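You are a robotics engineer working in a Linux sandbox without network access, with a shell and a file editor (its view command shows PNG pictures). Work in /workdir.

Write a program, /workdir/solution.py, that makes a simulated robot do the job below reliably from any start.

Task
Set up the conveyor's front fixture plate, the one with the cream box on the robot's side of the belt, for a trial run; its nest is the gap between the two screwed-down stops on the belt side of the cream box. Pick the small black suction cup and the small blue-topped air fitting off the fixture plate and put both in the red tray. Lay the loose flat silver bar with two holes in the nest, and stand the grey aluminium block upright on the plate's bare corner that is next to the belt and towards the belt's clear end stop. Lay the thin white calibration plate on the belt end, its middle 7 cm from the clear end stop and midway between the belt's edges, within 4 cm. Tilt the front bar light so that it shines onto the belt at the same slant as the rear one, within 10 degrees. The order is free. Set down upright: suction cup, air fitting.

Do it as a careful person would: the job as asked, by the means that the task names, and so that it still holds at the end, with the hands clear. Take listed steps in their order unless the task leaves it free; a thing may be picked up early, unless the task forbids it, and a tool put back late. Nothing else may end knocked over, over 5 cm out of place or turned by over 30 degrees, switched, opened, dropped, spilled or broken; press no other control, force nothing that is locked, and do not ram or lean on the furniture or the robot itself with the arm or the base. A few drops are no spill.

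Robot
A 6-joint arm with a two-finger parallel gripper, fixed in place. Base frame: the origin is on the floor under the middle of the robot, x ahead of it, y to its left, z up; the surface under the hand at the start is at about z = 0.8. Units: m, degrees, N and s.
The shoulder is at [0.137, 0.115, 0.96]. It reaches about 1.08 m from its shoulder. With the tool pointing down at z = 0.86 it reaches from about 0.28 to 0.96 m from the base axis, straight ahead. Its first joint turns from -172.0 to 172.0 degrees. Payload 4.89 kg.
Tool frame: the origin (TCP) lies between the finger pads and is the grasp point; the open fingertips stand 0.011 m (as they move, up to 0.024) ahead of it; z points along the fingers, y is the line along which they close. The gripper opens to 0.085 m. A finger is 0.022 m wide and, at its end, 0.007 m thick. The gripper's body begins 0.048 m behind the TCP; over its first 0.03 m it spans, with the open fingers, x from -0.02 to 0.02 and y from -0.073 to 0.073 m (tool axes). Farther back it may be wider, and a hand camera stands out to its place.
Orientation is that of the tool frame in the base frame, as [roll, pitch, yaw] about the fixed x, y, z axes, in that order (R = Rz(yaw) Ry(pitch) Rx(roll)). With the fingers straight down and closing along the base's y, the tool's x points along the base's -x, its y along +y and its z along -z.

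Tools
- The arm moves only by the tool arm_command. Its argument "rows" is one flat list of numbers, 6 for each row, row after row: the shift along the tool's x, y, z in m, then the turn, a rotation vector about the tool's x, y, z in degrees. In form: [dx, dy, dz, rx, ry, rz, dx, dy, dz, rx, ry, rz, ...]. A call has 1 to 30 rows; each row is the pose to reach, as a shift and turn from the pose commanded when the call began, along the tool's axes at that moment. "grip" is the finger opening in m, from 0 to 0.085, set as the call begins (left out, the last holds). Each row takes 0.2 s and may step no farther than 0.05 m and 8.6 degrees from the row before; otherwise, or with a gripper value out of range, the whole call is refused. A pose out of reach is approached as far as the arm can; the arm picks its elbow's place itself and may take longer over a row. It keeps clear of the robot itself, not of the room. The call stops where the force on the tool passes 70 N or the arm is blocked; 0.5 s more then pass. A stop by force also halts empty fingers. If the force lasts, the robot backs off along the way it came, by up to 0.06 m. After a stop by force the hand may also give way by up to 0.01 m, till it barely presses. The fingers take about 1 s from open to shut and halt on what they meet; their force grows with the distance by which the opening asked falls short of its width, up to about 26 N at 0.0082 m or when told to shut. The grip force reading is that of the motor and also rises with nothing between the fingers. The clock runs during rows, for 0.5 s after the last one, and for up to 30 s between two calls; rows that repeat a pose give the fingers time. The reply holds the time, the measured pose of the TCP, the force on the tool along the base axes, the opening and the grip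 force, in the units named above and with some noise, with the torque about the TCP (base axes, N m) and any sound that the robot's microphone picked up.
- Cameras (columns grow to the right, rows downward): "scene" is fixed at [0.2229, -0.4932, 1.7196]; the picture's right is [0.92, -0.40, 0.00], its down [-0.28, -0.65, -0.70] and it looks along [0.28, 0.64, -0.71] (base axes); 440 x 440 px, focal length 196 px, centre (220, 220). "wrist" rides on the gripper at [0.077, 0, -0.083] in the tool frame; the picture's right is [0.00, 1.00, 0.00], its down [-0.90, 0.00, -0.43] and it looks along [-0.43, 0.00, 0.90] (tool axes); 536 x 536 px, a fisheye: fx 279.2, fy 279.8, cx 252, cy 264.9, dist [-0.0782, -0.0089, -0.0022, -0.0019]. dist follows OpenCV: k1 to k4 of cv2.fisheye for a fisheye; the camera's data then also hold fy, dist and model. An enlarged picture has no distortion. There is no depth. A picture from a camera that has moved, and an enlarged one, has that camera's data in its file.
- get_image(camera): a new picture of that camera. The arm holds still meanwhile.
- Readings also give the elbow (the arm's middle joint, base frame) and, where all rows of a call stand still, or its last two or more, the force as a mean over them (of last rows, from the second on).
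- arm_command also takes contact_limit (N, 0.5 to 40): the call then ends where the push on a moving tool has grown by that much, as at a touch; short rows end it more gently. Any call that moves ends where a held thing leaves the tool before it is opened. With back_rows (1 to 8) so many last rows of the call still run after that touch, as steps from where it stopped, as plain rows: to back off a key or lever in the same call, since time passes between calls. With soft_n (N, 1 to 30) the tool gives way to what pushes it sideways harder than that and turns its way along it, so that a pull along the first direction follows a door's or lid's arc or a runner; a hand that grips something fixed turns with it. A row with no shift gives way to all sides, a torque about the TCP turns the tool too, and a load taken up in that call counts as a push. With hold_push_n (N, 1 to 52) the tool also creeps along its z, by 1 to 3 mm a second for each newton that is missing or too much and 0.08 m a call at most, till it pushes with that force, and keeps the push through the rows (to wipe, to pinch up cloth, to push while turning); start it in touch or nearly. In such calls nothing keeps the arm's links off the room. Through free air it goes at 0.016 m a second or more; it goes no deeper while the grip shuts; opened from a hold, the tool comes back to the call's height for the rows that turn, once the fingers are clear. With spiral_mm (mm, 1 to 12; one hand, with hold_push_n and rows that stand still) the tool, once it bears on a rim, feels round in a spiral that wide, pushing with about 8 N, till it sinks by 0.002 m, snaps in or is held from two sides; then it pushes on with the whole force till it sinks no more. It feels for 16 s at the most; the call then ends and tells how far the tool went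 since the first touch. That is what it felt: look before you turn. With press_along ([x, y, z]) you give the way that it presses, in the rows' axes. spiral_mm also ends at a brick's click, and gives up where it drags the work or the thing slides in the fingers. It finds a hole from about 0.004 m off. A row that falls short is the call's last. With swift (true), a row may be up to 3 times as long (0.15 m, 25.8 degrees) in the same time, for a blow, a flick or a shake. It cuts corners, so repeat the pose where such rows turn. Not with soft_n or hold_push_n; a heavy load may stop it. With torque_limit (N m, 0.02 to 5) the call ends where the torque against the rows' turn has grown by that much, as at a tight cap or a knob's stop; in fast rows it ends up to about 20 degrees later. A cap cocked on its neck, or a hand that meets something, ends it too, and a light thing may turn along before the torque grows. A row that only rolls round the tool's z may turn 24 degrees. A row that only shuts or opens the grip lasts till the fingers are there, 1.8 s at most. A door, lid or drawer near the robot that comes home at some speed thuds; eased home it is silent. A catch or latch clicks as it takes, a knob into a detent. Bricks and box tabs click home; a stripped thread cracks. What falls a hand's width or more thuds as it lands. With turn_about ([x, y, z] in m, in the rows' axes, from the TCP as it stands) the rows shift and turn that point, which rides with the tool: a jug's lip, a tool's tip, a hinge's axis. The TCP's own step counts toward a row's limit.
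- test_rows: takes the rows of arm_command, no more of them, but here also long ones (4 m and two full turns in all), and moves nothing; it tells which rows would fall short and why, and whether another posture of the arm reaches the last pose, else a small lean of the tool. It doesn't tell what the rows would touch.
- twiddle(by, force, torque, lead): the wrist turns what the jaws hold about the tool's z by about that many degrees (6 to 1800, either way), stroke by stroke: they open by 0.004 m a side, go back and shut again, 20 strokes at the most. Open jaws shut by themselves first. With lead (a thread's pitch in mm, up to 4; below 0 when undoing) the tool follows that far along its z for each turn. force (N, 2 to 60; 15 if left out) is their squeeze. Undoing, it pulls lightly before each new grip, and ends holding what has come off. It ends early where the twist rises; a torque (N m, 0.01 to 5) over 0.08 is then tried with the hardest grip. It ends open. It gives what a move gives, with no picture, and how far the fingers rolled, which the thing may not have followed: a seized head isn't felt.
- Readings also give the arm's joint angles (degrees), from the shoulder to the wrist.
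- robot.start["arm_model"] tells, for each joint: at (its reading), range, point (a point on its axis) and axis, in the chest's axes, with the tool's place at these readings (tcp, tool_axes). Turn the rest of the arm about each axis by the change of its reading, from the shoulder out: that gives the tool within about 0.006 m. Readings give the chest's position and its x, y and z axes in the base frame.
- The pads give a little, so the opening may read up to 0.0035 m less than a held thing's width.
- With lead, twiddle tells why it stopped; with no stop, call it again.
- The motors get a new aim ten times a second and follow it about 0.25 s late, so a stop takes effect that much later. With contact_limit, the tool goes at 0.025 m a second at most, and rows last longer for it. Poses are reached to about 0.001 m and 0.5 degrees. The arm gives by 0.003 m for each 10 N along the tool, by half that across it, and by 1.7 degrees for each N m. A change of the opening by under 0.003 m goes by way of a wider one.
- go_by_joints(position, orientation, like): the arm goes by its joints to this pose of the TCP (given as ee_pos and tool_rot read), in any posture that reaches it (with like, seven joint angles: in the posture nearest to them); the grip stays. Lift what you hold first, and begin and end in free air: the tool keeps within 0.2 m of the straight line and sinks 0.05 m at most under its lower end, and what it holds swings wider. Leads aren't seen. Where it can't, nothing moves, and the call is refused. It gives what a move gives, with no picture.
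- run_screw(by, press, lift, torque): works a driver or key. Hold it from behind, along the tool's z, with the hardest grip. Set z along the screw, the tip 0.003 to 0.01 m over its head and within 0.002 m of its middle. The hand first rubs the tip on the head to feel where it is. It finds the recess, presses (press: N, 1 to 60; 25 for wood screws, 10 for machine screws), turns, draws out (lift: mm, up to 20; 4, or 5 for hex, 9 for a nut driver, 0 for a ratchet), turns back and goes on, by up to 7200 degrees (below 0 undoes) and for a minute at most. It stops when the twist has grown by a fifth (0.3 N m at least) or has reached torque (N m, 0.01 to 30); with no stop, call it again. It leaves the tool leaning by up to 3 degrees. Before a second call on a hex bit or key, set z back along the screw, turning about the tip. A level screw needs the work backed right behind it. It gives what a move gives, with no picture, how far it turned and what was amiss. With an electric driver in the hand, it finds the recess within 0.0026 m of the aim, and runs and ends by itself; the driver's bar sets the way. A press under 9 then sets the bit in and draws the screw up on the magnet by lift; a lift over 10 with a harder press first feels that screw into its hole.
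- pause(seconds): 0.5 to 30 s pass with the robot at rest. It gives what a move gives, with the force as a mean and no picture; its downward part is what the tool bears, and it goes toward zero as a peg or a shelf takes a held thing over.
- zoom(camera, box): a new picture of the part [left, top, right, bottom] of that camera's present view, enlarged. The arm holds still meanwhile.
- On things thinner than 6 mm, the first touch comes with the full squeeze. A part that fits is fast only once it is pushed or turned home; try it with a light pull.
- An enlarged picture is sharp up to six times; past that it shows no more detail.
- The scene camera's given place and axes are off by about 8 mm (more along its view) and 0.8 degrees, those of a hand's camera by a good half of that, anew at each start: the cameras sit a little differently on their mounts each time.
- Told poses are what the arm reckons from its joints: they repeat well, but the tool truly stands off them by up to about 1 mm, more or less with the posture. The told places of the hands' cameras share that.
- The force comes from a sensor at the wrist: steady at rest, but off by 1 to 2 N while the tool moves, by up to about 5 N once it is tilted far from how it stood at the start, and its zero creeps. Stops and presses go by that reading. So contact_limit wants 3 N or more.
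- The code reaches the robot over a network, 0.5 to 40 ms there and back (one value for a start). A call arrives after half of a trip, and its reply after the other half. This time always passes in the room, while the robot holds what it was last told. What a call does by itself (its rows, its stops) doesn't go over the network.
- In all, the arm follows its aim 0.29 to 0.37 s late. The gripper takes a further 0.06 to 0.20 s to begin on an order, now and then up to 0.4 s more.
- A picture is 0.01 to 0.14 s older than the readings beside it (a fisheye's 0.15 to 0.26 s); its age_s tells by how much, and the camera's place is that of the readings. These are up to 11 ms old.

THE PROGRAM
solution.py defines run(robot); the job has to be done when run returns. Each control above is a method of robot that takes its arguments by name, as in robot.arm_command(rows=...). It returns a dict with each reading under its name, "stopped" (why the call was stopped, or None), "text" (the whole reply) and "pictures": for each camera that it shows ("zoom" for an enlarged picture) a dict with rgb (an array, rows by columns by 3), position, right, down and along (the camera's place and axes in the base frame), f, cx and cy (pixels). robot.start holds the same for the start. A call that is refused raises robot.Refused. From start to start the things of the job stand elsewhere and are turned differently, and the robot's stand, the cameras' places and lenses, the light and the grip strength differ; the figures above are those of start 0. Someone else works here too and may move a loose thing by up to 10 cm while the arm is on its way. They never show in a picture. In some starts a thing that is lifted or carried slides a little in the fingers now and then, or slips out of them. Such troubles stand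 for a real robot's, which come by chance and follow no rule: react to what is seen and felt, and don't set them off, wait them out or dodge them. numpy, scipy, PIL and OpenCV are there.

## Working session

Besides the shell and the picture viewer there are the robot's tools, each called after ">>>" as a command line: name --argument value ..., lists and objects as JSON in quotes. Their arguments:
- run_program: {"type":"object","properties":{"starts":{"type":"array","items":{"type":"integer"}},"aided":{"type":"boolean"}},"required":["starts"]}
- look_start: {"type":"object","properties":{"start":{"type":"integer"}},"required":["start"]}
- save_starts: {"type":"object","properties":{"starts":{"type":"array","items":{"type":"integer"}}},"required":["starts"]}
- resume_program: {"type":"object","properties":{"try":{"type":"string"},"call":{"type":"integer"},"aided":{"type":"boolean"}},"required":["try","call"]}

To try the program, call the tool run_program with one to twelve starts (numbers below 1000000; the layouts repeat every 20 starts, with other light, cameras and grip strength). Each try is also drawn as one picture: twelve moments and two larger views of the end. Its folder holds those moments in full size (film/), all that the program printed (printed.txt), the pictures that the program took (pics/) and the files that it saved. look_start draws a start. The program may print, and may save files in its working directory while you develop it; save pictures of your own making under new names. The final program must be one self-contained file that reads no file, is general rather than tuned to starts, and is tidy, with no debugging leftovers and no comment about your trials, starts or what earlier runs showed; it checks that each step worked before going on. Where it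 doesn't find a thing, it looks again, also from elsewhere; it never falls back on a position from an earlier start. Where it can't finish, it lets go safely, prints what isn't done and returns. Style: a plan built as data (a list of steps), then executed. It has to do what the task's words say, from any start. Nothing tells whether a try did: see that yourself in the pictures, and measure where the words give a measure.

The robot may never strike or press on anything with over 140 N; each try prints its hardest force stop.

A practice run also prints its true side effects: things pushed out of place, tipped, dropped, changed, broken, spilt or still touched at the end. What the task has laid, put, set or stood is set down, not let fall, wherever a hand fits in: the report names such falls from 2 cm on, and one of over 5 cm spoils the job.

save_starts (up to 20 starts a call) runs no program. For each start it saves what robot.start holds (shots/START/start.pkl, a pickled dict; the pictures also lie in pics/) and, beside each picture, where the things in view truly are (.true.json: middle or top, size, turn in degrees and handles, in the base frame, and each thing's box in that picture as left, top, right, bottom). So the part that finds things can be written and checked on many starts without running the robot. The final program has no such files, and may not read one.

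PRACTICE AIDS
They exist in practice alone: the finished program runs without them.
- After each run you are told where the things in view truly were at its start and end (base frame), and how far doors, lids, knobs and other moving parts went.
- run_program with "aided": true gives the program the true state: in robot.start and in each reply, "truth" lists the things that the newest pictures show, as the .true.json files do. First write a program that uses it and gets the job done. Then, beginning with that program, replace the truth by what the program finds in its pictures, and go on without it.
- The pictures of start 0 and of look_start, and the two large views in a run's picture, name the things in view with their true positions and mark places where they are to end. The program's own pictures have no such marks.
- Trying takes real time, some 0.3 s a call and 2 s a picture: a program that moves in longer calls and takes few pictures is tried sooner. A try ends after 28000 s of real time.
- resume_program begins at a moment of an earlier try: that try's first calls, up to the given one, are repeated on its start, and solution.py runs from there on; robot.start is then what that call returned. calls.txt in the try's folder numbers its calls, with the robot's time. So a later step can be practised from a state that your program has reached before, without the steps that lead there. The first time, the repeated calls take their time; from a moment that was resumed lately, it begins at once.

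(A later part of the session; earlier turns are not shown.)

>>> run_program --starts '[112,113,114,115,116,117,118,119,120,121,122,123]'

```text
start 112: the program ran to its end; ended at 440 s after 269 calls; force stops 0; side effects: none; picture: runs/022_start112/film.png
truly, at the start (base frame, m): reject tray top [0.343, 0.21, 0.802], turned -148.0 degrees; push-in air fitting middle [0.722, -0.142, 1.06], turned 55.0 degrees; aluminium sample block middle [0.341, 0.019, 0.823], turned -168.0 degrees; front fixture plate corner top [0.73, -0.162, 1.05], turned -90.0 degrees; front bar light middle [0.806, 0.357, 1.113], turned to 5.0 degrees (shut 0.0, open 75.0); spare stop block middle [0.371, -0.135, 0.804], turned 33.0 degrees; dotted calibration plate middle [0.274, -0.182, 0.802], turned 91.0 degrees; belt end top [0.886, -0.205, 1.017], turned -90.0 degrees
truly, at the end (base frame, m): spare suction cup middle [0.369, 0.225, 0.816], turned 5.0 degrees; reject tray top [0.343, 0.21, 0.802], turned -148.0 degrees; push-in air fitting middle [0.318, 0.194, 0.814], turned 91.0 degrees; aluminium sample block middle [0.736, -0.164, 1.073], turned -180.0 degrees; front fixture plate corner top [0.73, -0.162, 1.05], turned -90.0 degrees; front bar light middle [0.806, 0.357, 1.113], turned to 40.5 degrees (shut 0.0, open 75.0); dotted calibration plate middle [0.886, -0.194, 1.019], turned 91.0 degrees; belt end top [0.886, -0.205, 1.017], turned -90.0 degrees
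truly, parts that move: front bar light turns from 0 (shut) to 75 (open) degrees: 5 at the start, 5 to 40.5 on the way, 40.5 at the end; front fixture plate slides from 0 (shut) to 932 (open) mm: 0 at the start, 0 to 0 on the way, 0 at the end; front drag chain bend slides from 0 (shut) to 468 (open) mm: 0 at the start, 0 to 0 on the way, 0 at the end; rear board pusher slides from 0 (shut) to 92 (open) mm: 0 at the start, 0 to 0 on the way, 0 at the end; rear fixture plate slides from 0 (shut) to 932 (open) mm: 0 at the start, 0 to 0 on the way, 0 at the end; rear drag chain bend slides from 0 (shut) to 468 (open) mm: 0 at the start, 0 to 0 on the way, 0 at the end; main switch turns from 0 (shut) to 90 (open) degrees: 90 at the start, 90 to 90 on the way, 90 at the end; belt start button slides from 0 (shut) to 3 (open) mm: -0 at the start, -0 to -0 on the way, -0 at the end
To stand the air fitting in the red tray: the fingers missed the air fitting.

start 113: the program ran to its end; ended at 504 s after 304 calls; force stops 0; side effects: none; picture: runs/022_start113/film.png
truly, at the start (base frame, m): reject tray top [0.291, 0.244, 0.802], turned -46.0 degrees; aluminium sample block middle [0.462, -0.082, 0.823], turned 178.0 degrees; front fixture plate corner top [0.73, -0.212, 1.05], turned -90.0 degrees; front bar light middle [0.806, 0.307, 1.113], turned to 5.0 degrees (shut 0.0, open 75.0); spare stop block middle [0.447, -0.199, 0.804], turned -64.0 degrees; front fixture nest top [0.74, -0.092, 1.052], turned -90.0 degrees; dotted calibration plate middle [0.275, -0.25, 0.802], turned -90.0 degrees; belt end top [0.886, -0.255, 1.017], turned -90.0 degrees
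truly, at the end (base frame, m): spare suction cup middle [0.312, 0.221, 0.816], turned 120.0 degrees; reject tray top [0.291, 0.244, 0.802], turned -46.0 degrees; push-in air fitting middle [0.268, 0.264, 0.814], turned -23.0 degrees; aluminium sample block middle [0.735, -0.217, 1.073], turned 90.0 degrees; front fixture plate corner top [0.73, -0.212, 1.05], turned -90.0 degrees; front bar light middle [0.806, 0.307, 1.113], turned to 40.3 degrees (shut 0.0, open 75.0); spare stop block middle [0.745, -0.092, 1.054], turned -90.0 degrees; front fixture nest top [0.74, -0.092, 1.052], turned -90.0 degrees; dotted calibration plate middle [0.884, -0.246, 1.019], turned -90.0 degrees; belt end top [0.886, -0.255, 1.017], turned -90.0 degrees
truly, parts that move: front bar light turns from 0 (shut) to 75 (open) degrees: 5 at the start, 5 to 40.3 on the way, 40.3 at the end; front fixture plate slides from 0 (shut) to 932 (open) mm: 0 at the start, 0 to 0 on the way, 0 at the end; front drag chain bend slides from 0 (shut) to 468 (open) mm: 0 at the start, 0 to 0 on the way, 0 at the end; rear board pusher slides from 0 (shut) to 92 (open) mm: 0 at the start, 0 to 0 on the way, 0 at the end; rear fixture plate slides from 0 (shut) to 932 (open) mm: 0 at the start, 0 to 0 on the way, 0 at the end; rear drag chain bend slides from 0 (shut) to 468 (open) mm: 0 at the start, 0 to 0 on the way, 0 at the end; front board pusher slides from 0 (shut) to 92 (open) mm: 0 at the start, 0 to 0 on the way, 0 at the end; main switch turns from 0 (shut) to 90 (open) degrees: 90 at the start, 90 to 90 on the way, 90 at the end
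To lay the calibration plate on the belt end: it slipped out of the fingers.
To lay the calibration plate on the belt end: it slipped out of the fingers.
To stand the aluminium block on the bare corner: it slipped out of the fingers.

start 114: the program ran to its end; ended at 406 s after 253 calls; force stops 0; side effects: none; picture: runs/022_start114/film.png
truly, at the start (base frame, m): reject tray top [0.332, 0.097, 0.802], turned -11.0 degrees; aluminium sample block middle [0.376, -0.047, 0.823], turned -6.0 degrees; front fixture plate corner top [0.73, -0.262, 1.05], turned -90.0 degrees; front bar light middle [0.806, 0.257, 1.113], turned to 5.0 degrees (shut 0.0, open 75.0); spare stop block middle [0.361, -0.185, 0.804], turned 93.0 degrees; dotted calibration plate middle [0.275, -0.3, 0.802], turned -90.0 degrees; belt end top [0.886, -0.305, 1.017], turned -90.0 degrees
truly, at the end (base frame, m): spare suction cup middle [0.362, 0.089, 0.816], turned 122.0 degrees; reject tray top [0.332, 0.097, 0.802], turned -11.0 degrees; push-in air fitting middle [0.303, 0.101, 0.814], turned 144.0 degrees; aluminium sample block middle [0.735, -0.264, 1.073], turned 0.0 degrees; front fixture plate corner top [0.73, -0.262, 1.05], turned -90.0 degrees; front bar light middle [0.806, 0.257, 1.113], turned to 40.1 degrees (shut 0.0, open 75.0); dotted calibration plate middle [0.884, -0.295, 1.019], turned -90.0 degrees; belt end top [0.886, -0.305, 1.017], turned -90.0 degrees
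truly, parts that move: front bar light turns from 0 (shut) to 75 (open) degrees: 5 at the start, 4.9 to 40.1 on the way, 40.1 at the end; front fixture plate slides from 0 (shut) to 932 (open) mm: 0 at the start, 0 to 0 on the way, 0 at the end; front drag chain bend slides from 0 (shut) to 468 (open) mm: 0 at the start, 0 to 0 on the way, 0 at the end; rear board pusher slides from 0 (shut) to 92 (open) mm: 0 at the start, 0 to 0 on the way, 0 at the end; rear fixture plate slides from 0 (shut) to 932 (open) mm: 0 at the start, 0 to 0 on the way, 0 at the end; rear drag chain bend slides from 0 (shut) to 468 (open) mm: 0 at the start, 0 to 0 on the way, 0 at the end; main switch turns from 0 (shut) to 90 (open) degrees: 90 at the start, 90 to 90 on the way, 90 at the end; belt start button slides from 0 (shut) to 3 (open) mm: -0 at the start, -0 to -0 on the way, -0 at the end

start 115: the program ran to its end; ended at 401 s after 243 calls; force stops 0; side effects: none; picture: runs/022_start115/film.png
truly, at the start (base frame, m): reject tray top [0.4, 0.126, 0.802], turned -14.0 degrees; push-in air fitting middle [0.7, -0.153, 1.06], turned 35.0 degrees; aluminium sample block middle [0.387, -0.028, 0.823], turned 22.0 degrees; front fixture plate corner top [0.73, -0.162, 1.05], turned -90.0 degrees; front bar light middle [0.806, 0.357, 1.113], turned to 5.0 degrees (shut 0.0, open 75.0); spare stop block middle [0.356, -0.139, 0.804], turned -72.0 degrees; front fixture nest top [0.74, -0.042, 1.052], turned -90.0 degrees; dotted calibration plate middle [0.275, -0.2, 0.802], turned -90.0 degrees; belt end top [0.886, -0.205, 1.017], turned -90.0 degrees; front fixture plate middle [0.69, -0.05, 1.0], slid to 0.0 (shut 0.0, open 0.932)
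truly, at the end (base frame, m): spare suction cup middle [0.43, 0.118, 0.816], turned -144.0 degrees; reject tray top [0.4, 0.126, 0.802], turned -14.0 degrees; push-in air fitting middle [0.371, 0.132, 0.814], turned 89.0 degrees; aluminium sample block middle [0.737, -0.163, 1.073], turned 0.0 degrees; front fixture plate corner top [0.73, -0.162, 1.05], turned -90.0 degrees; front bar light middle [0.806, 0.357, 1.113], turned to 40.2 degrees (shut 0.0, open 75.0); spare stop block middle [0.744, -0.04, 1.054], turned -90.0 degrees; front fixture nest top [0.74, -0.042, 1.052], turned -90.0 degrees; dotted calibration plate middle [0.884, -0.194, 1.019], turned -90.0 degrees; belt end top [0.886, -0.205, 1.017], turned -90.0 degrees; front fixture plate middle [0.69, -0.05, 1.0], slid to 0.0 (shut 0.0, open 0.932)
truly, parts that move: front bar light turns from 0 (shut) to 75 (open) degrees: 5 at the start, 5 to 40.2 on the way, 40.2 at the end; front fixture plate slides from 0 (shut) to 932 (open) mm: 0 at the start, 0 to 0 on the way, 0 at the end; front drag chain bend slides from 0 (shut) to 468 (open) mm: 0 at the start, 0 to 0 on the way, 0 at the end; rear board pusher slides from 0 (shut) to 92 (open) mm: 0 at the start, 0 to 0 on the way, 0 at the end; rear fixture plate slides from 0 (shut) to 932 (open) mm: 0 at the start, 0 to 0 on the way, 0 at the end; front board pusher slides from 0 (shut) to 92 (open) mm: 0 at the start, 0 to 0 on the way, 0 at the end; main switch turns from 0 (shut) to 90 (open) degrees: 90 at the start, 90 to 90 on the way, 90 at the end; belt start button slides from 0 (shut) to 3 (open) mm: -0 at the start, -0 to -0 on the way, -0 at the end

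start 116: the program ran to its end; ended at 402 s after 247 calls; force stops 0; side effects: none; picture: runs/022_start116/film.png
truly, at the start (base frame, m): reject tray top [0.28, 0.283, 0.802], turned 31.0 degrees; aluminium sample block middle [0.376, 0.078, 0.823], turned -161.0 degrees; front fixture plate corner top [0.73, -0.212, 1.05], turned -90.0 degrees; front bar light middle [0.806, 0.307, 1.113], turned to 5.0 degrees (shut 0.0, open 75.0); spare stop block middle [0.378, -0.131, 0.804], turned 170.0 degrees; front fixture nest top [0.74, -0.092, 1.052], turned -90.0 degrees; dotted calibration plate middle [0.275, -0.25, 0.802], turned -90.0 degrees; belt end top [0.886, -0.255, 1.017], turned -90.0 degrees
truly, at the end (base frame, m): spare suction cup middle [0.305, 0.295, 0.816], turned 123.0 degrees; reject tray top [0.28, 0.283, 0.802], turned 31.0 degrees; push-in air fitting middle [0.253, 0.265, 0.814], turned -175.0 degrees; aluminium sample block middle [0.736, -0.216, 1.073], turned 180.0 degrees; front fixture plate corner top [0.73, -0.212, 1.05], turned -90.0 degrees; front bar light middle [0.806, 0.307, 1.113], turned to 38.8 degrees (shut 0.0, open 75.0); front fixture nest top [0.74, -0.092, 1.052], turned -90.0 degrees; dotted calibration plate middle [0.884, -0.246, 1.019], turned -90.0 degrees; belt end top [0.886, -0.255, 1.017], turned -90.0 degrees
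truly, parts that move: front bar light turns from 0 (shut) to 75 (open) degrees: 5 at the start, 5 to 38.8 on the way, 38.8 at the end; front fixture plate slides from 0 (shut) to 932 (open) mm: 0 at the start, 0 to 0 on the way, 0 at the end; front drag chain bend slides from 0 (shut) to 468 (open) mm: 0 at the start, 0 to 0 on the way, 0 at the end; rear board pusher slides from 0 (shut) to 92 (open) mm: 0 at the start, 0 to 0 on the way, 0 at the end; rear fixture plate slides from 0 (shut) to 932 (open) mm: 0 at the start, 0 to 0 on the way, 0 at the end; front board pusher slides from 0 (shut) to 92 (open) mm: 0 at the start, 0 to 0 on the way, 0 at the end; main switch turns from 0 (shut) to 90 (open) degrees: 90 at the start, 90 to 90 on the way, 90 at the end; belt start button slides from 0 (shut) to 3 (open) mm: -0 at the start, -0 to -0 on the way, -0 at the end

start 117: the program ran to its end; ended at 447 s after 266 calls; force stops 0; side effects: none; picture: runs/022_start117/film.png
truly, at the start (base frame, m): spare suction cup middle [0.752, 0.003, 1.064], turned -159.0 degrees; reject tray top [0.305, 0.352, 0.802], turned -82.0 degrees; aluminium sample block middle [0.356, -0.003, 0.823], turned 104.0 degrees; front fixture plate corner top [0.73, -0.162, 1.05], turned -90.0 degrees; front bar light middle [0.806, 0.357, 1.113], turned to 5.0 degrees (shut 0.0, open 75.0); spare stop block middle [0.427, -0.177, 0.804], turned 95.0 degrees; front fixture nest top [0.74, -0.042, 1.052], turned -90.0 degrees; dotted calibration plate middle [0.275, -0.2, 0.802], turned -90.0 degrees; belt end top [0.886, -0.205, 1.017], turned -90.0 degrees; front fixture plate middle [0.69, -0.051, 1.0], slid to 0.0 (shut 0.0, open 0.932)
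truly, at the end (base frame, m): spare suction cup middle [0.3, 0.381, 0.816], turned -123.0 degrees; reject tray top [0.305, 0.352, 0.802], turned -82.0 degrees; push-in air fitting middle [0.309, 0.32, 0.814], turned -20.0 degrees; aluminium sample block middle [0.736, -0.165, 1.073], turned 90.0 degrees; front fixture plate corner top [0.73, -0.162, 1.05], turned -90.0 degrees; front bar light middle [0.806, 0.357, 1.113], turned to 39.2 degrees (shut 0.0, open 75.0); spare stop block middle [0.744, -0.042, 1.054], turned 90.0 degrees; front fixture nest top [0.74, -0.042, 1.052], turned -90.0 degrees; dotted calibration plate middle [0.885, -0.196, 1.019], turned -90.0 degrees; belt end top [0.886, -0.205, 1.017], turned -90.0 degrees; front fixture plate middle [0.69, -0.051, 1.0], slid to 0.0 (shut 0.0, open 0.932)
truly, parts that move: front bar light turns from 0 (shut) to 75 (open) degrees: 5 at the start, 4.9 to 39.2 on the way, 39.2 at the end; front fixture plate slides from 0 (shut) to 932 (open) mm: 0 at the start, 0 to 0 on the way, 0 at the end; front drag chain bend slides from 0 (shut) to 468 (open) mm: 0 at the start, 0 to 0 on the way, 0 at the end; rear board pusher slides from 0 (shut) to 92 (open) mm: 0 at the start, 0 to 0 on the way, 0 at the end; rear fixture plate slides from 0 (shut) to 932 (open) mm: 0 at the start, 0 to 0 on the way, 0 at the end; rear drag chain bend slides from 0 (shut) to 468 (open) mm: 0 at the start, 0 to 0 on the way, 0 at the end; main switch turns from 0 (shut) to 90 (open) degrees: 90 at the start, 90 to 90 on the way, 90 at the end; belt start button slides from 0 (shut) to 3 (open) mm: -0 at the start, -0 to -0 on the way, -0 at the end
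To lay the calibration plate on the belt end: the fingers missed the calibration plate.

start 118: the program ran to its end; ended at 405 s after 245 calls; force stops 0; side effects: none; picture: runs/022_start118/film.png
truly, at the start (base frame, m): reject tray top [0.351, 0.189, 0.802], turned 107.0 degrees; push-in air fitting middle [0.758, -0.132, 1.06], turned -151.0 degrees; aluminium sample block middle [0.444, 0.009, 0.823], turned -8.0 degrees; front fixture plate corner top [0.73, -0.162, 1.05], turned -90.0 degrees; front bar light middle [0.806, 0.357, 1.113], turned to 5.0 degrees (shut 0.0, open 75.0); spare stop block middle [0.426, -0.124, 0.804], turned -171.0 degrees; front fixture nest top [0.74, -0.042, 1.052], turned -90.0 degrees; dotted calibration plate middle [0.275, -0.2, 0.802], turned -90.0 degrees; belt end top [0.886, -0.205, 1.017], turned -90.0 degrees
truly, at the end (base frame, m): spare suction cup middle [0.342, 0.216, 0.816], turned -73.0 degrees; reject tray top [0.351, 0.189, 0.802], turned 107.0 degrees; push-in air fitting middle [0.361, 0.159, 0.814], turned -138.0 degrees; aluminium sample block middle [0.735, -0.165, 1.073], turned 0.0 degrees; front fixture plate corner top [0.73, -0.162, 1.05], turned -90.0 degrees; front bar light middle [0.806, 0.357, 1.113], turned to 40.5 degrees (shut 0.0, open 75.0); front fixture nest top [0.74, -0.042, 1.052], turned -90.0 degrees; dotted calibration plate middle [0.886, -0.196, 1.019], turned -90.0 degrees; belt end top [0.886, -0.205, 1.017], turned -90.0 degrees
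truly, parts that move: front bar light turns from 0 (shut) to 75 (open) degrees: 5 at the start, 5 to 40.5 on the way, 40.5 at the end; front fixture plate slides from 0 (shut) to 932 (open) mm: 0 at the start, 0 to 0 on the way, 0 at the end; front drag chain bend slides from 0 (shut) to 468 (open) mm: 0 at the start, 0 to 0 on the way, 0 at the end; rear board pusher slides from 0 (shut) to 92 (open) mm: 0 at the start, 0 to 0 on the way, 0 at the end; rear fixture plate slides from 0 (shut) to 932 (open) mm: 0 at the start, 0 to 0 on the way, 0 at the end; rear bar light turns from 0 (shut) to 75 (open) degrees: 42 at the start, 42 to 42 on the way, 42 at the end; front board pusher slides from 0 (shut) to 92 (open) mm: 0 at the start, 0 to 0 on the way, 0 at the end; main switch turns from 0 (shut) to 90 (open) degrees: 90 at the start, 90 to 90 on the way, 90 at the end

start 119: the program ran to its end; ended at 555 s after 344 calls; force stops 1, the hardest at 70 N; side effects: none; picture: runs/022_start119/film.png
truly, at the start (base frame, m): reject tray top [0.385, 0.403, 0.802], turned 66.0 degrees; aluminium sample block middle [0.44, 0.068, 0.823], turned -41.0 degrees; front fixture plate corner top [0.73, -0.162, 1.05], turned -90.0 degrees; front bar light middle [0.806, 0.357, 1.113], turned to 5.0 degrees (shut 0.0, open 75.0); spare stop block middle [0.434, -0.148, 0.804], turned 1.0 degrees; dotted calibration plate middle [0.275, -0.2, 0.802], turned -90.0 degrees; belt end top [0.886, -0.205, 1.017], turned -90.0 degrees
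truly, at the end (base frame, m): spare suction cup middle [0.398, 0.431, 0.816], turned -8.0 degrees; reject tray top [0.385, 0.403, 0.802], turned 66.0 degrees; push-in air fitting middle [0.374, 0.376, 0.814], turned 81.0 degrees; aluminium sample block middle [0.736, -0.164, 1.073], turned 0.0 degrees; front fixture plate corner top [0.73, -0.162, 1.05], turned -90.0 degrees; front bar light middle [0.806, 0.357, 1.113], turned to 39.0 degrees (shut 0.0, open 75.0); dotted calibration plate middle [0.884, -0.194, 1.019], turned -90.0 degrees; belt end top [0.886, -0.205, 1.017], turned -90.0 degrees
truly, parts that move: front bar light turns from 0 (shut) to 75 (open) degrees: 5 at the start, 5 to 39 on the way, 39 at the end; front fixture plate slides from 0 (shut) to 932 (open) mm: 0 at the start, 0 to 0 on the way, 0 at the end; front drag chain bend slides from 0 (shut) to 468 (open) mm: 0 at the start, 0 to 0 on the way, 0 at the end; rear board pusher slides from 0 (shut) to 92 (open) mm: 0 at the start, 0 to 0 on the way, 0 at the end; rear fixture plate slides from 0 (shut) to 932 (open) mm: 0 at the start, 0 to 0 on the way, 0 at the end; rear drag chain bend slides from 0 (shut) to 468 (open) mm: 0 at the start, 0 to 0 on the way, 0 at the end; main switch turns from 0 (shut) to 90 (open) degrees: 90 at the start, 90 to 90 on the way, 90 at the end; belt start button slides from 0 (shut) to 3 (open) mm: -0 at the start, -0 to -0 on the way, -0 at the end
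To stand the aluminium block on the bare corner: stopped in row 7: the force on the tool passed its limit at 70 N (the readings are from after the stop); the commanded pose is now the measured one.

start 120: the program ran to its end; ended at 452 s after 265 calls; force stops 0; side effects: none; picture: runs/022_start120/film.png
truly, at the start (base frame, m): reject tray top [0.405, 0.337, 0.802], turned 168.0 degrees; aluminium sample block middle [0.451, 0.008, 0.823], turned 16.0 degrees; front fixture plate corner top [0.73, -0.162, 1.05], turned -90.0 degrees; front bar light middle [0.806, 0.357, 1.113], turned to 5.0 degrees (shut 0.0, open 75.0); spare stop block middle [0.341, -0.117, 0.804], turned -93.0 degrees; dotted calibration plate middle [0.275, -0.2, 0.802], turned -90.0 degrees; belt end top [0.886, -0.205, 1.017], turned -90.0 degrees
truly, at the end (base frame, m): spare suction cup middle [0.434, 0.329, 0.816], turned -144.0 degrees; reject tray top [0.405, 0.337, 0.802], turned 168.0 degrees; push-in air fitting middle [0.376, 0.341, 0.814], turned 59.0 degrees; aluminium sample block middle [0.737, -0.165, 1.073], turned 0.0 degrees; front fixture plate corner top [0.73, -0.162, 1.05], turned -90.0 degrees; front bar light middle [0.806, 0.357, 1.113], turned to 39.5 degrees (shut 0.0, open 75.0); dotted calibration plate middle [0.884, -0.197, 1.019], turned -90.0 degrees; belt end top [0.886, -0.205, 1.017], turned -90.0 degrees
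truly, parts that move: front bar light turns from 0 (shut) to 75 (open) degrees: 5 at the start, 4.6 to 39.5 on the way, 39.5 at the end; front fixture plate slides from 0 (shut) to 932 (open) mm: 0 at the start, 0 to 0 on the way, 0 at the end; front drag chain bend slides from 0 (shut) to 468 (open) mm: 0 at the start, 0 to 0 on the way, 0 at the end; rear board pusher slides from 0 (shut) to 92 (open) mm: 0 at the start, 0 to 0 on the way, 0 at the end; rear fixture plate slides from 0 (shut) to 932 (open) mm: 0 at the start, 0 to 0 on the way, 0 at the end; rear drag chain bend slides from 0 (shut) to 468 (open) mm: 0 at the start, 0 to 0 on the way, 0 at the end; main switch turns from 0 (shut) to 90 (open) degrees: 90 at the start, 90 to 90 on the way, 90 at the end; belt start button slides from 0 (shut) to 3 (open) mm: -0 at the start, -0 to -0 on the way, -0 at the end
To lay the calibration plate on the belt end: it slipped out of the fingers.

start 121: the program ran to its end; ended at 402 s after 248 calls; force stops 0; side effects: none; picture: runs/022_start121/film.png
truly, at the start (base frame, m): reject tray top [0.47, 0.368, 0.802], turned -155.0 degrees; aluminium sample block middle [0.381, 0.053, 0.823], turned 178.0 degrees; front fixture plate corner top [0.78, -0.112, 1.05], turned -90.0 degrees; front bar light middle [0.856, 0.407, 1.113], turned to 5.0 degrees (shut 0.0, open 75.0); spare stop block middle [0.5, -0.026, 0.804], turned -90.0 degrees; front fixture nest top [0.79, 0.008, 1.052], turned -90.0 degrees; dotted calibration plate middle [0.365, -0.121, 0.802], turned -89.0 degrees; belt end top [0.936, -0.155, 1.017], turned -90.0 degrees
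truly, at the end (base frame, m): spare suction cup middle [0.499, 0.381, 0.816], turned -83.0 degrees; reject tray top [0.47, 0.368, 0.802], turned -155.0 degrees; aluminium sample block middle [0.786, -0.114, 1.073], turned 180.0 degrees; front fixture plate corner top [0.78, -0.112, 1.05], turned -90.0 degrees; front bar light middle [0.856, 0.407, 1.113], turned to 39.2 degrees (shut 0.0, open 75.0); front fixture nest top [0.79, 0.008, 1.052], turned -90.0 degrees; dotted calibration plate middle [0.941, -0.125, 1.019], turned -91.0 degrees; belt end top [0.936, -0.155, 1.017], turned -90.0 degrees
truly, parts that move: front bar light turns from 0 (shut) to 75 (open) degrees: 5 at the start, 5 to 39.3 on the way, 39.2 at the end; front fixture plate slides from 0 (shut) to 932 (open) mm: 0 at the start, 0 to 0 on the way, 0 at the end; front drag chain bend slides from 0 (shut) to 468 (open) mm: 0 at the start, 0 to 0 on the way, 0 at the end; rear board pusher slides from 0 (shut) to 92 (open) mm: 0 at the start, 0 to 0 on the way, 0 at the end; rear fixture plate slides from 0 (shut) to 932 (open) mm: 0 at the start, 0 to 0 on the way, 0 at the end; rear bar light turns from 0 (shut) to 75 (open) degrees: 42 at the start, 42 to 42 on the way, 42 at the end; main switch turns from 0 (shut) to 90 (open) degrees: 90 at the start, 90 to 90 on the way, 90 at the end; belt start button slides from 0 (shut) to 3 (open) mm: -0 at the start, -0 to -0 on the way, -0 at the end
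To lay the calibration plate on the belt end: it slipped out of the fingers.
To lay the calibration plate on the belt end: there is no room to take the calibration plate.

start 122: the program ran to its end; ended at 395 s after 250 calls; force stops 0; side effects: none; picture: runs/022_start122/film.png
truly, at the start (base frame, m): reject tray top [0.395, 0.219, 0.802], turned -37.0 degrees; push-in air fitting middle [0.758, -0.192, 1.06], turned -9.0 degrees; aluminium sample block middle [0.299, -0.079, 0.823], turned -15.0 degrees; front fixture plate corner top [0.73, -0.212, 1.05], turned -90.0 degrees; front bar light middle [0.806, 0.307, 1.113], turned to 5.0 degrees (shut 0.0, open 75.0); spare stop block middle [0.365, -0.128, 0.804], turned 18.0 degrees; front fixture nest top [0.74, -0.092, 1.052], turned -90.0 degrees; dotted calibration plate middle [0.275, -0.25, 0.802], turned -90.0 degrees; belt end top [0.886, -0.255, 1.017], turned -90.0 degrees; front fixture plate middle [0.69, -0.1, 1.0], slid to 0.0 (shut 0.0, open 0.932)
truly, at the end (base frame, m): spare suction cup middle [0.419, 0.201, 0.816], turned 85.0 degrees; reject tray top [0.395, 0.219, 0.802], turned -37.0 degrees; push-in air fitting middle [0.371, 0.237, 0.814], turned 42.0 degrees; aluminium sample block middle [0.736, -0.214, 1.073], turned 0.0 degrees; front fixture plate corner top [0.73, -0.212, 1.05], turned -90.0 degrees; front bar light middle [0.806, 0.307, 1.113], turned to 40.5 degrees (shut 0.0, open 75.0); front fixture nest top [0.74, -0.092, 1.052], turned -90.0 degrees; dotted calibration plate middle [0.884, -0.244, 1.019], turned -91.0 degrees; belt end top [0.886, -0.255, 1.017], turned -90.0 degrees; front fixture plate middle [0.69, -0.1,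 1.0], slid to 0.0 (shut 0.0, open 0.932)
truly, parts that move: front bar light turns from 0 (shut) to 75 (open) degrees: 5 at the start, 5 to 40.5 on the way, 40.5 at the end; front fixture plate slides from 0 (shut) to 932 (open) mm: 0 at the start, 0 to 0 on the way, 0 at the end; front drag chain bend slides from 0 (shut) to 468 (open) mm: 0 at the start, 0 to 0 on the way, 0 at the end; rear board pusher slides from 0 (shut) to 92 (open) mm: 0 at the start, 0 to 0 on the way, 0 at the end; rear fixture plate slides from 0 (shut) to 932 (open) mm: 0 at the start, 0 to 0 on the way, 0 at the end; main switch turns from 0 (shut) to 90 (open) degrees: 90 at the start, 90 to 90 on the way, 90 at the end; belt start button slides from 0 (shut) to 3 (open) mm: -0 at the start, -0 to -0 on the way, -0 at the end; belt stop button slides from 0 (shut) to 3 (open) mm: -0 at the start, -0 to -0 on the way, -0 at the end

start 123: the program ran to its end; ended at 439 s after 272 calls; force stops 0; side effects: none; picture: runs/022_start123/film.png
truly, at the start (base frame, m): reject tray top [0.437, 0.216, 0.802], turned -175.0 degrees; aluminium sample block middle [0.43, 0.047, 0.823], turned -87.0 degrees; front fixture plate corner top [0.73, -0.162, 1.05], turned -90.0 degrees; front bar light middle [0.806, 0.357, 1.113], turned to 5.0 degrees (shut 0.0, open 75.0); spare stop block middle [0.407, -0.082, 0.804], turned -20.0 degrees; dotted calibration plate middle [0.275, -0.2, 0.802], turned -90.0 degrees; belt end top [0.886, -0.205, 1.017], turned -90.0 degrees
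truly, at the end (base frame, m): spare suction cup middle [0.466, 0.217, 0.816], turned 79.0 degrees; reject tray top [0.437, 0.216, 0.802], turned -175.0 degrees; push-in air fitting middle [0.408, 0.212, 0.814], turned 26.0 degrees; aluminium sample block middle [0.736, -0.165, 1.073], turned -90.0 degrees; front fixture plate corner top [0.73, -0.162, 1.05], turned -90.0 degrees; front bar light middle [0.806, 0.357, 1.113], turned to 40.7 degrees (shut 0.0, open 75.0); dotted calibration plate middle [0.885, -0.195, 1.019], turned -90.0 degrees; belt end top [0.886, -0.205, 1.017], turned -90.0 degrees
truly, parts that move: front bar light turns from 0 (shut) to 75 (open) degrees: 5 at the start, 5 to 40.7 on the way, 40.7 at the end; front fixture plate slides from 0 (shut) to 932 (open) mm: 0 at the start, 0 to 0 on the way, 0 at the end; front drag chain bend slides from 0 (shut) to 468 (open) mm: 0 at the start, 0 to 0 on the way, 0 at the end; rear board pusher slides from 0 (shut) to 92 (open) mm: 0 at the start, 0 to 0 on the way, 0 at the end; rear fixture plate slides from 0 (shut) to 932 (open) mm: 0 at the start, 0 to 0 on the way, 0 at the end; rear drag chain bend slides from 0 (shut) to 468 (open) mm: 0 at the start, 0 to 0 on the way, 0 at the end; main switch turns from 0 (shut) to 90 (open) degrees: 90 at the start, 90 to 90 on the way, 90 at the end; belt start button slides from 0 (shut) to 3 (open) mm: -0 at the start, -0 to -0 on the way, -0 at the end
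To stand the air fitting in the red tray: the fingers missed the air fitting.
```

```bash
cd /workdir; ls; ls runs | tail -30; wc -l solution.py; cmp solution.py dev/clean_a.py && echo same
```

```text
dev
pics
runs
shots
solution.py
src
src_v1
start0
v
017_start110
017_start111
018_start104
019_start104
020_start101
020_start104
020_start22
020_start57
020_start59
020_start63
021_start40
021_start41
021_start44
021_start45
021_start47
021_start48
021_start52
021_start53
022_start112
022_start113
022_start114
022_start115
022_start116
022_start117
022_start118
022_start119
022_start120
022_start121
022_start122
022_start123
1738 solution.py
same
```

```bash
cd /workdir; d=$(ls -d runs/*119*); echo $d; ls $d; cat $d/printed.txt; cut -c1-220 $d/calls.txt | head -250
```

```text
runs/022_start119
calls.txt
film
film.png
pics
printed.txt
solution.py
To stand the aluminium block on the bare corner: stopped in row 7: the force on the tool passed its limit at 70 N (the readings are from after the stop); the commanded pose is now the measured one.
1 3.5 s arm_command
2 3.5 s get_image
3 5.5 s arm_command
4 5.5 s zoom
5 9.6 s arm_command
6 9.6 s zoom
7 12.1 s arm_command
8 12.1 s zoom
9 17.6 s arm_command
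10 17.6 s zoom
11 23.1 s arm_command
12 23.1 s zoom
13 25.6 s arm_command
14 25.6 s zoom
15 29.9 s arm_command
16 29.9 s get_image
17 30.5 s zoom
18 31.8 s zoom
19 34.2 s arm_command
20 34.2 s zoom
21 36.2 s arm_command
22 36.2 s zoom
23 38.6 s arm_command
24 38.6 s zoom
25 40.3 s arm_command
26 40.4 s zoom
27 44.5 s arm_command
28 44.5 s get_image
29 45.2 s zoom
30 45.9 s zoom
31 49.9 s arm_command
32 49.9 s zoom
33 51.8 s arm_command
34 51.8 s zoom
35 54.9 s arm_command
36 54.9 s zoom
37 56.7 s arm_command
38 56.7 s zoom
39 59.5 s arm_command
40 59.5 s get_image
41 60.5 s zoom
42 64.9 s arm_command
43 64.9 s zoom
44 67.1 s arm_command
45 67.2 s zoom
46 71.5 s arm_command
47 71.5 s get_image
48 71.7 s zoom
49 74.4 s arm_command
50 74.5 s zoom
51 76.4 s arm_command
52 76.4 s zoom
53 78.4 s arm_command
54 78.4 s zoom
55 80.3 s arm_command
56 80.3 s zoom
57 85.4 s arm_command
58 85.4 s zoom
59 87.4 s arm_command
60 87.4 s zoom
61 92.9 s arm_command
62 94.6 s arm_command
63 94.6 s zoom
64 96.3 s arm_command
65 98.3 s arm_command
66 100.4 s arm_command
67 102.0 s arm_command
68 109.7 s arm_command
69 112.5 s arm_command
70 112.5 s get_image
71 114.4 s arm_command
72 116.2 s arm_command
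73 118.1 s arm_command
74 120.1 s arm_command
75 122.0 s arm_command
76 122.0 s zoom
77 123.9 s arm_command
78 123.9 s zoom
79 126.2 s arm_command
80 126.2 s zoom
81 128.0 s arm_command
82 128.0 s zoom
83 130.1 s arm_command
84 130.2 s zoom
85 132.1 s arm_command
86 132.1 s zoom
87 137.5 s arm_command
88 137.6 s zoom
89 139.3 s arm_command
90 139.3 s zoom
91 142.0 s arm_command
92 143.7 s arm_command
93 143.7 s zoom
94 145.4 s arm_command
95 147.6 s arm_command
96 149.7 s arm_command
97 151.3 s arm_command
98 159.0 s arm_command
99 161.1 s arm_command
100 161.1 s get_image
101 163.8 s arm_command
102 165.8 s arm_command
103 167.7 s arm_command
104 169.7 s arm_command
105 172.0 s arm_command
106 172.0 s zoom
107 173.9 s arm_command
108 173.9 s zoom
109 175.9 s arm_command
110 176.0 s zoom
111 177.7 s arm_command
112 177.8 s zoom
113 184.4 s arm_command
114 184.4 s zoom
115 189.8 s arm_command
116 189.8 s zoom
117 192.0 s arm_command
118 192.0 s zoom
119 195.2 s arm_command
120 195.2 s zoom
121 197.1 s arm_command
122 197.1 s zoom
123 200.4 s arm_command
124 203.5 s arm_command
125 203.5 s zoom
126 205.2 s arm_command
127 208.2 s arm_command
128 209.0 s arm_command
129 211.1 s arm_command
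130 212.7 s arm_command
131 215.8 s arm_command
132 217.0 s arm_command
133 219.1 s arm_command
134 220.9 s arm_command
135 223.2 s arm_command
136 224.0 s arm_command
137 226.1 s arm_command
138 227.7 s arm_command
139 234.5 s arm_command
140 236.9 s arm_command
141 238.2 s arm_command
142 240.3 s arm_command
143 242.1 s arm_command
144 244.2 s arm_command
145 248.1 s arm_command
146 248.2 s zoom
147 250.2 s arm_command
148 250.2 s zoom
149 255.4 s arm_command
150 255.4 s zoom
151 257.3 s arm_command
152 257.3 s zoom
153 260.6 s arm_command
154 263.7 s arm_command
155 263.7 s zoom
156 265.4 s arm_command
157 268.7 s arm_command
158 269.5 s arm_command
159 271.6 s arm_command
160 273.2 s arm_command
161 280.0 s arm_command
162 281.4 s arm_command
163 282.6 s arm_command
164 284.6 s arm_command
165 286.5 s arm_command
166 288.5 s arm_command
167 290.2 s arm_command
168 290.3 s zoom
169 292.2 s arm_command
170 292.2 s zoom
171 294.9 s arm_command
172 294.9 s zoom
173 297.6 s arm_command
174 297.6 s zoom
175 302.8 s arm_command
176 302.9 s zoom
177 304.6 s arm_command
178 304.7 s zoom
179 307.4 s arm_command
180 309.9 s arm_command
181 309.9 s zoom
182 311.6 s arm_command
183 314.8 s arm_command
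184 317.1 s arm_command
185 319.1 s arm_command
186 321.0 s arm_command
187 323.0 s arm_command
188 325.5 s arm_command
189 327.4 s arm_command
190 330.2 s arm_command
191 332.1 s arm_command
192 334.1 s arm_command
193 335.8 s arm_command
194 335.9 s zoom
195 337.6 s arm_command
196 337.6 s zoom
197 341.2 s arm_command
198 341.3 s get_image
199 341.8 s zoom
200 345.1 s arm_command
201 345.1 s zoom
202 347.4 s arm_command
203 347.4 s zoom
204 349.7 s arm_command
205 349.7 s zoom
206 352.2 s arm_command
207 354.1 s arm_command
208 354.1 s zoom
209 355.8 s arm_command
210 359.0 s arm_command
211 361.3 s arm_command
212 363.3 s arm_command
213 368.0 s arm_command
214 369.7 s arm_command
215 371.7 s arm_command
216 373.5 s arm_command
217 375.6 s arm_command
218 377.7 s arm_command
219 377.7 s zoom
220 379.6 s arm_command
221 379.6 s zoom
222 384.1 s arm_command
223 384.1 s zoom
224 384.2 s zoom
225 385.8 s arm_command
226 385.9 s zoom
227 385.9 s zoom
228 388.1 s arm_command
229 393.6 s arm_command
230 396.8 s arm_command
231 399.7 s arm_command
232 403.7 s arm_command
233 405.8 s arm_command
234 408.0 s arm_command
235 412.1 s arm_command
236 412.1 s zoom
237 412.1 s zoom
238 413.8 s arm_command
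239 413.8 s zoom
240 413.9 s zoom
241 415.7 s arm_command
242 415.7 s zoom
243 415.8 s zoom
244 417.4 s arm_command
245 417.4 s zoom
246 417.5 s zoom
247 421.6 s arm_command
248 421.6 s zoom
249 423.5 s arm_command
250 423.5 s zoom
```

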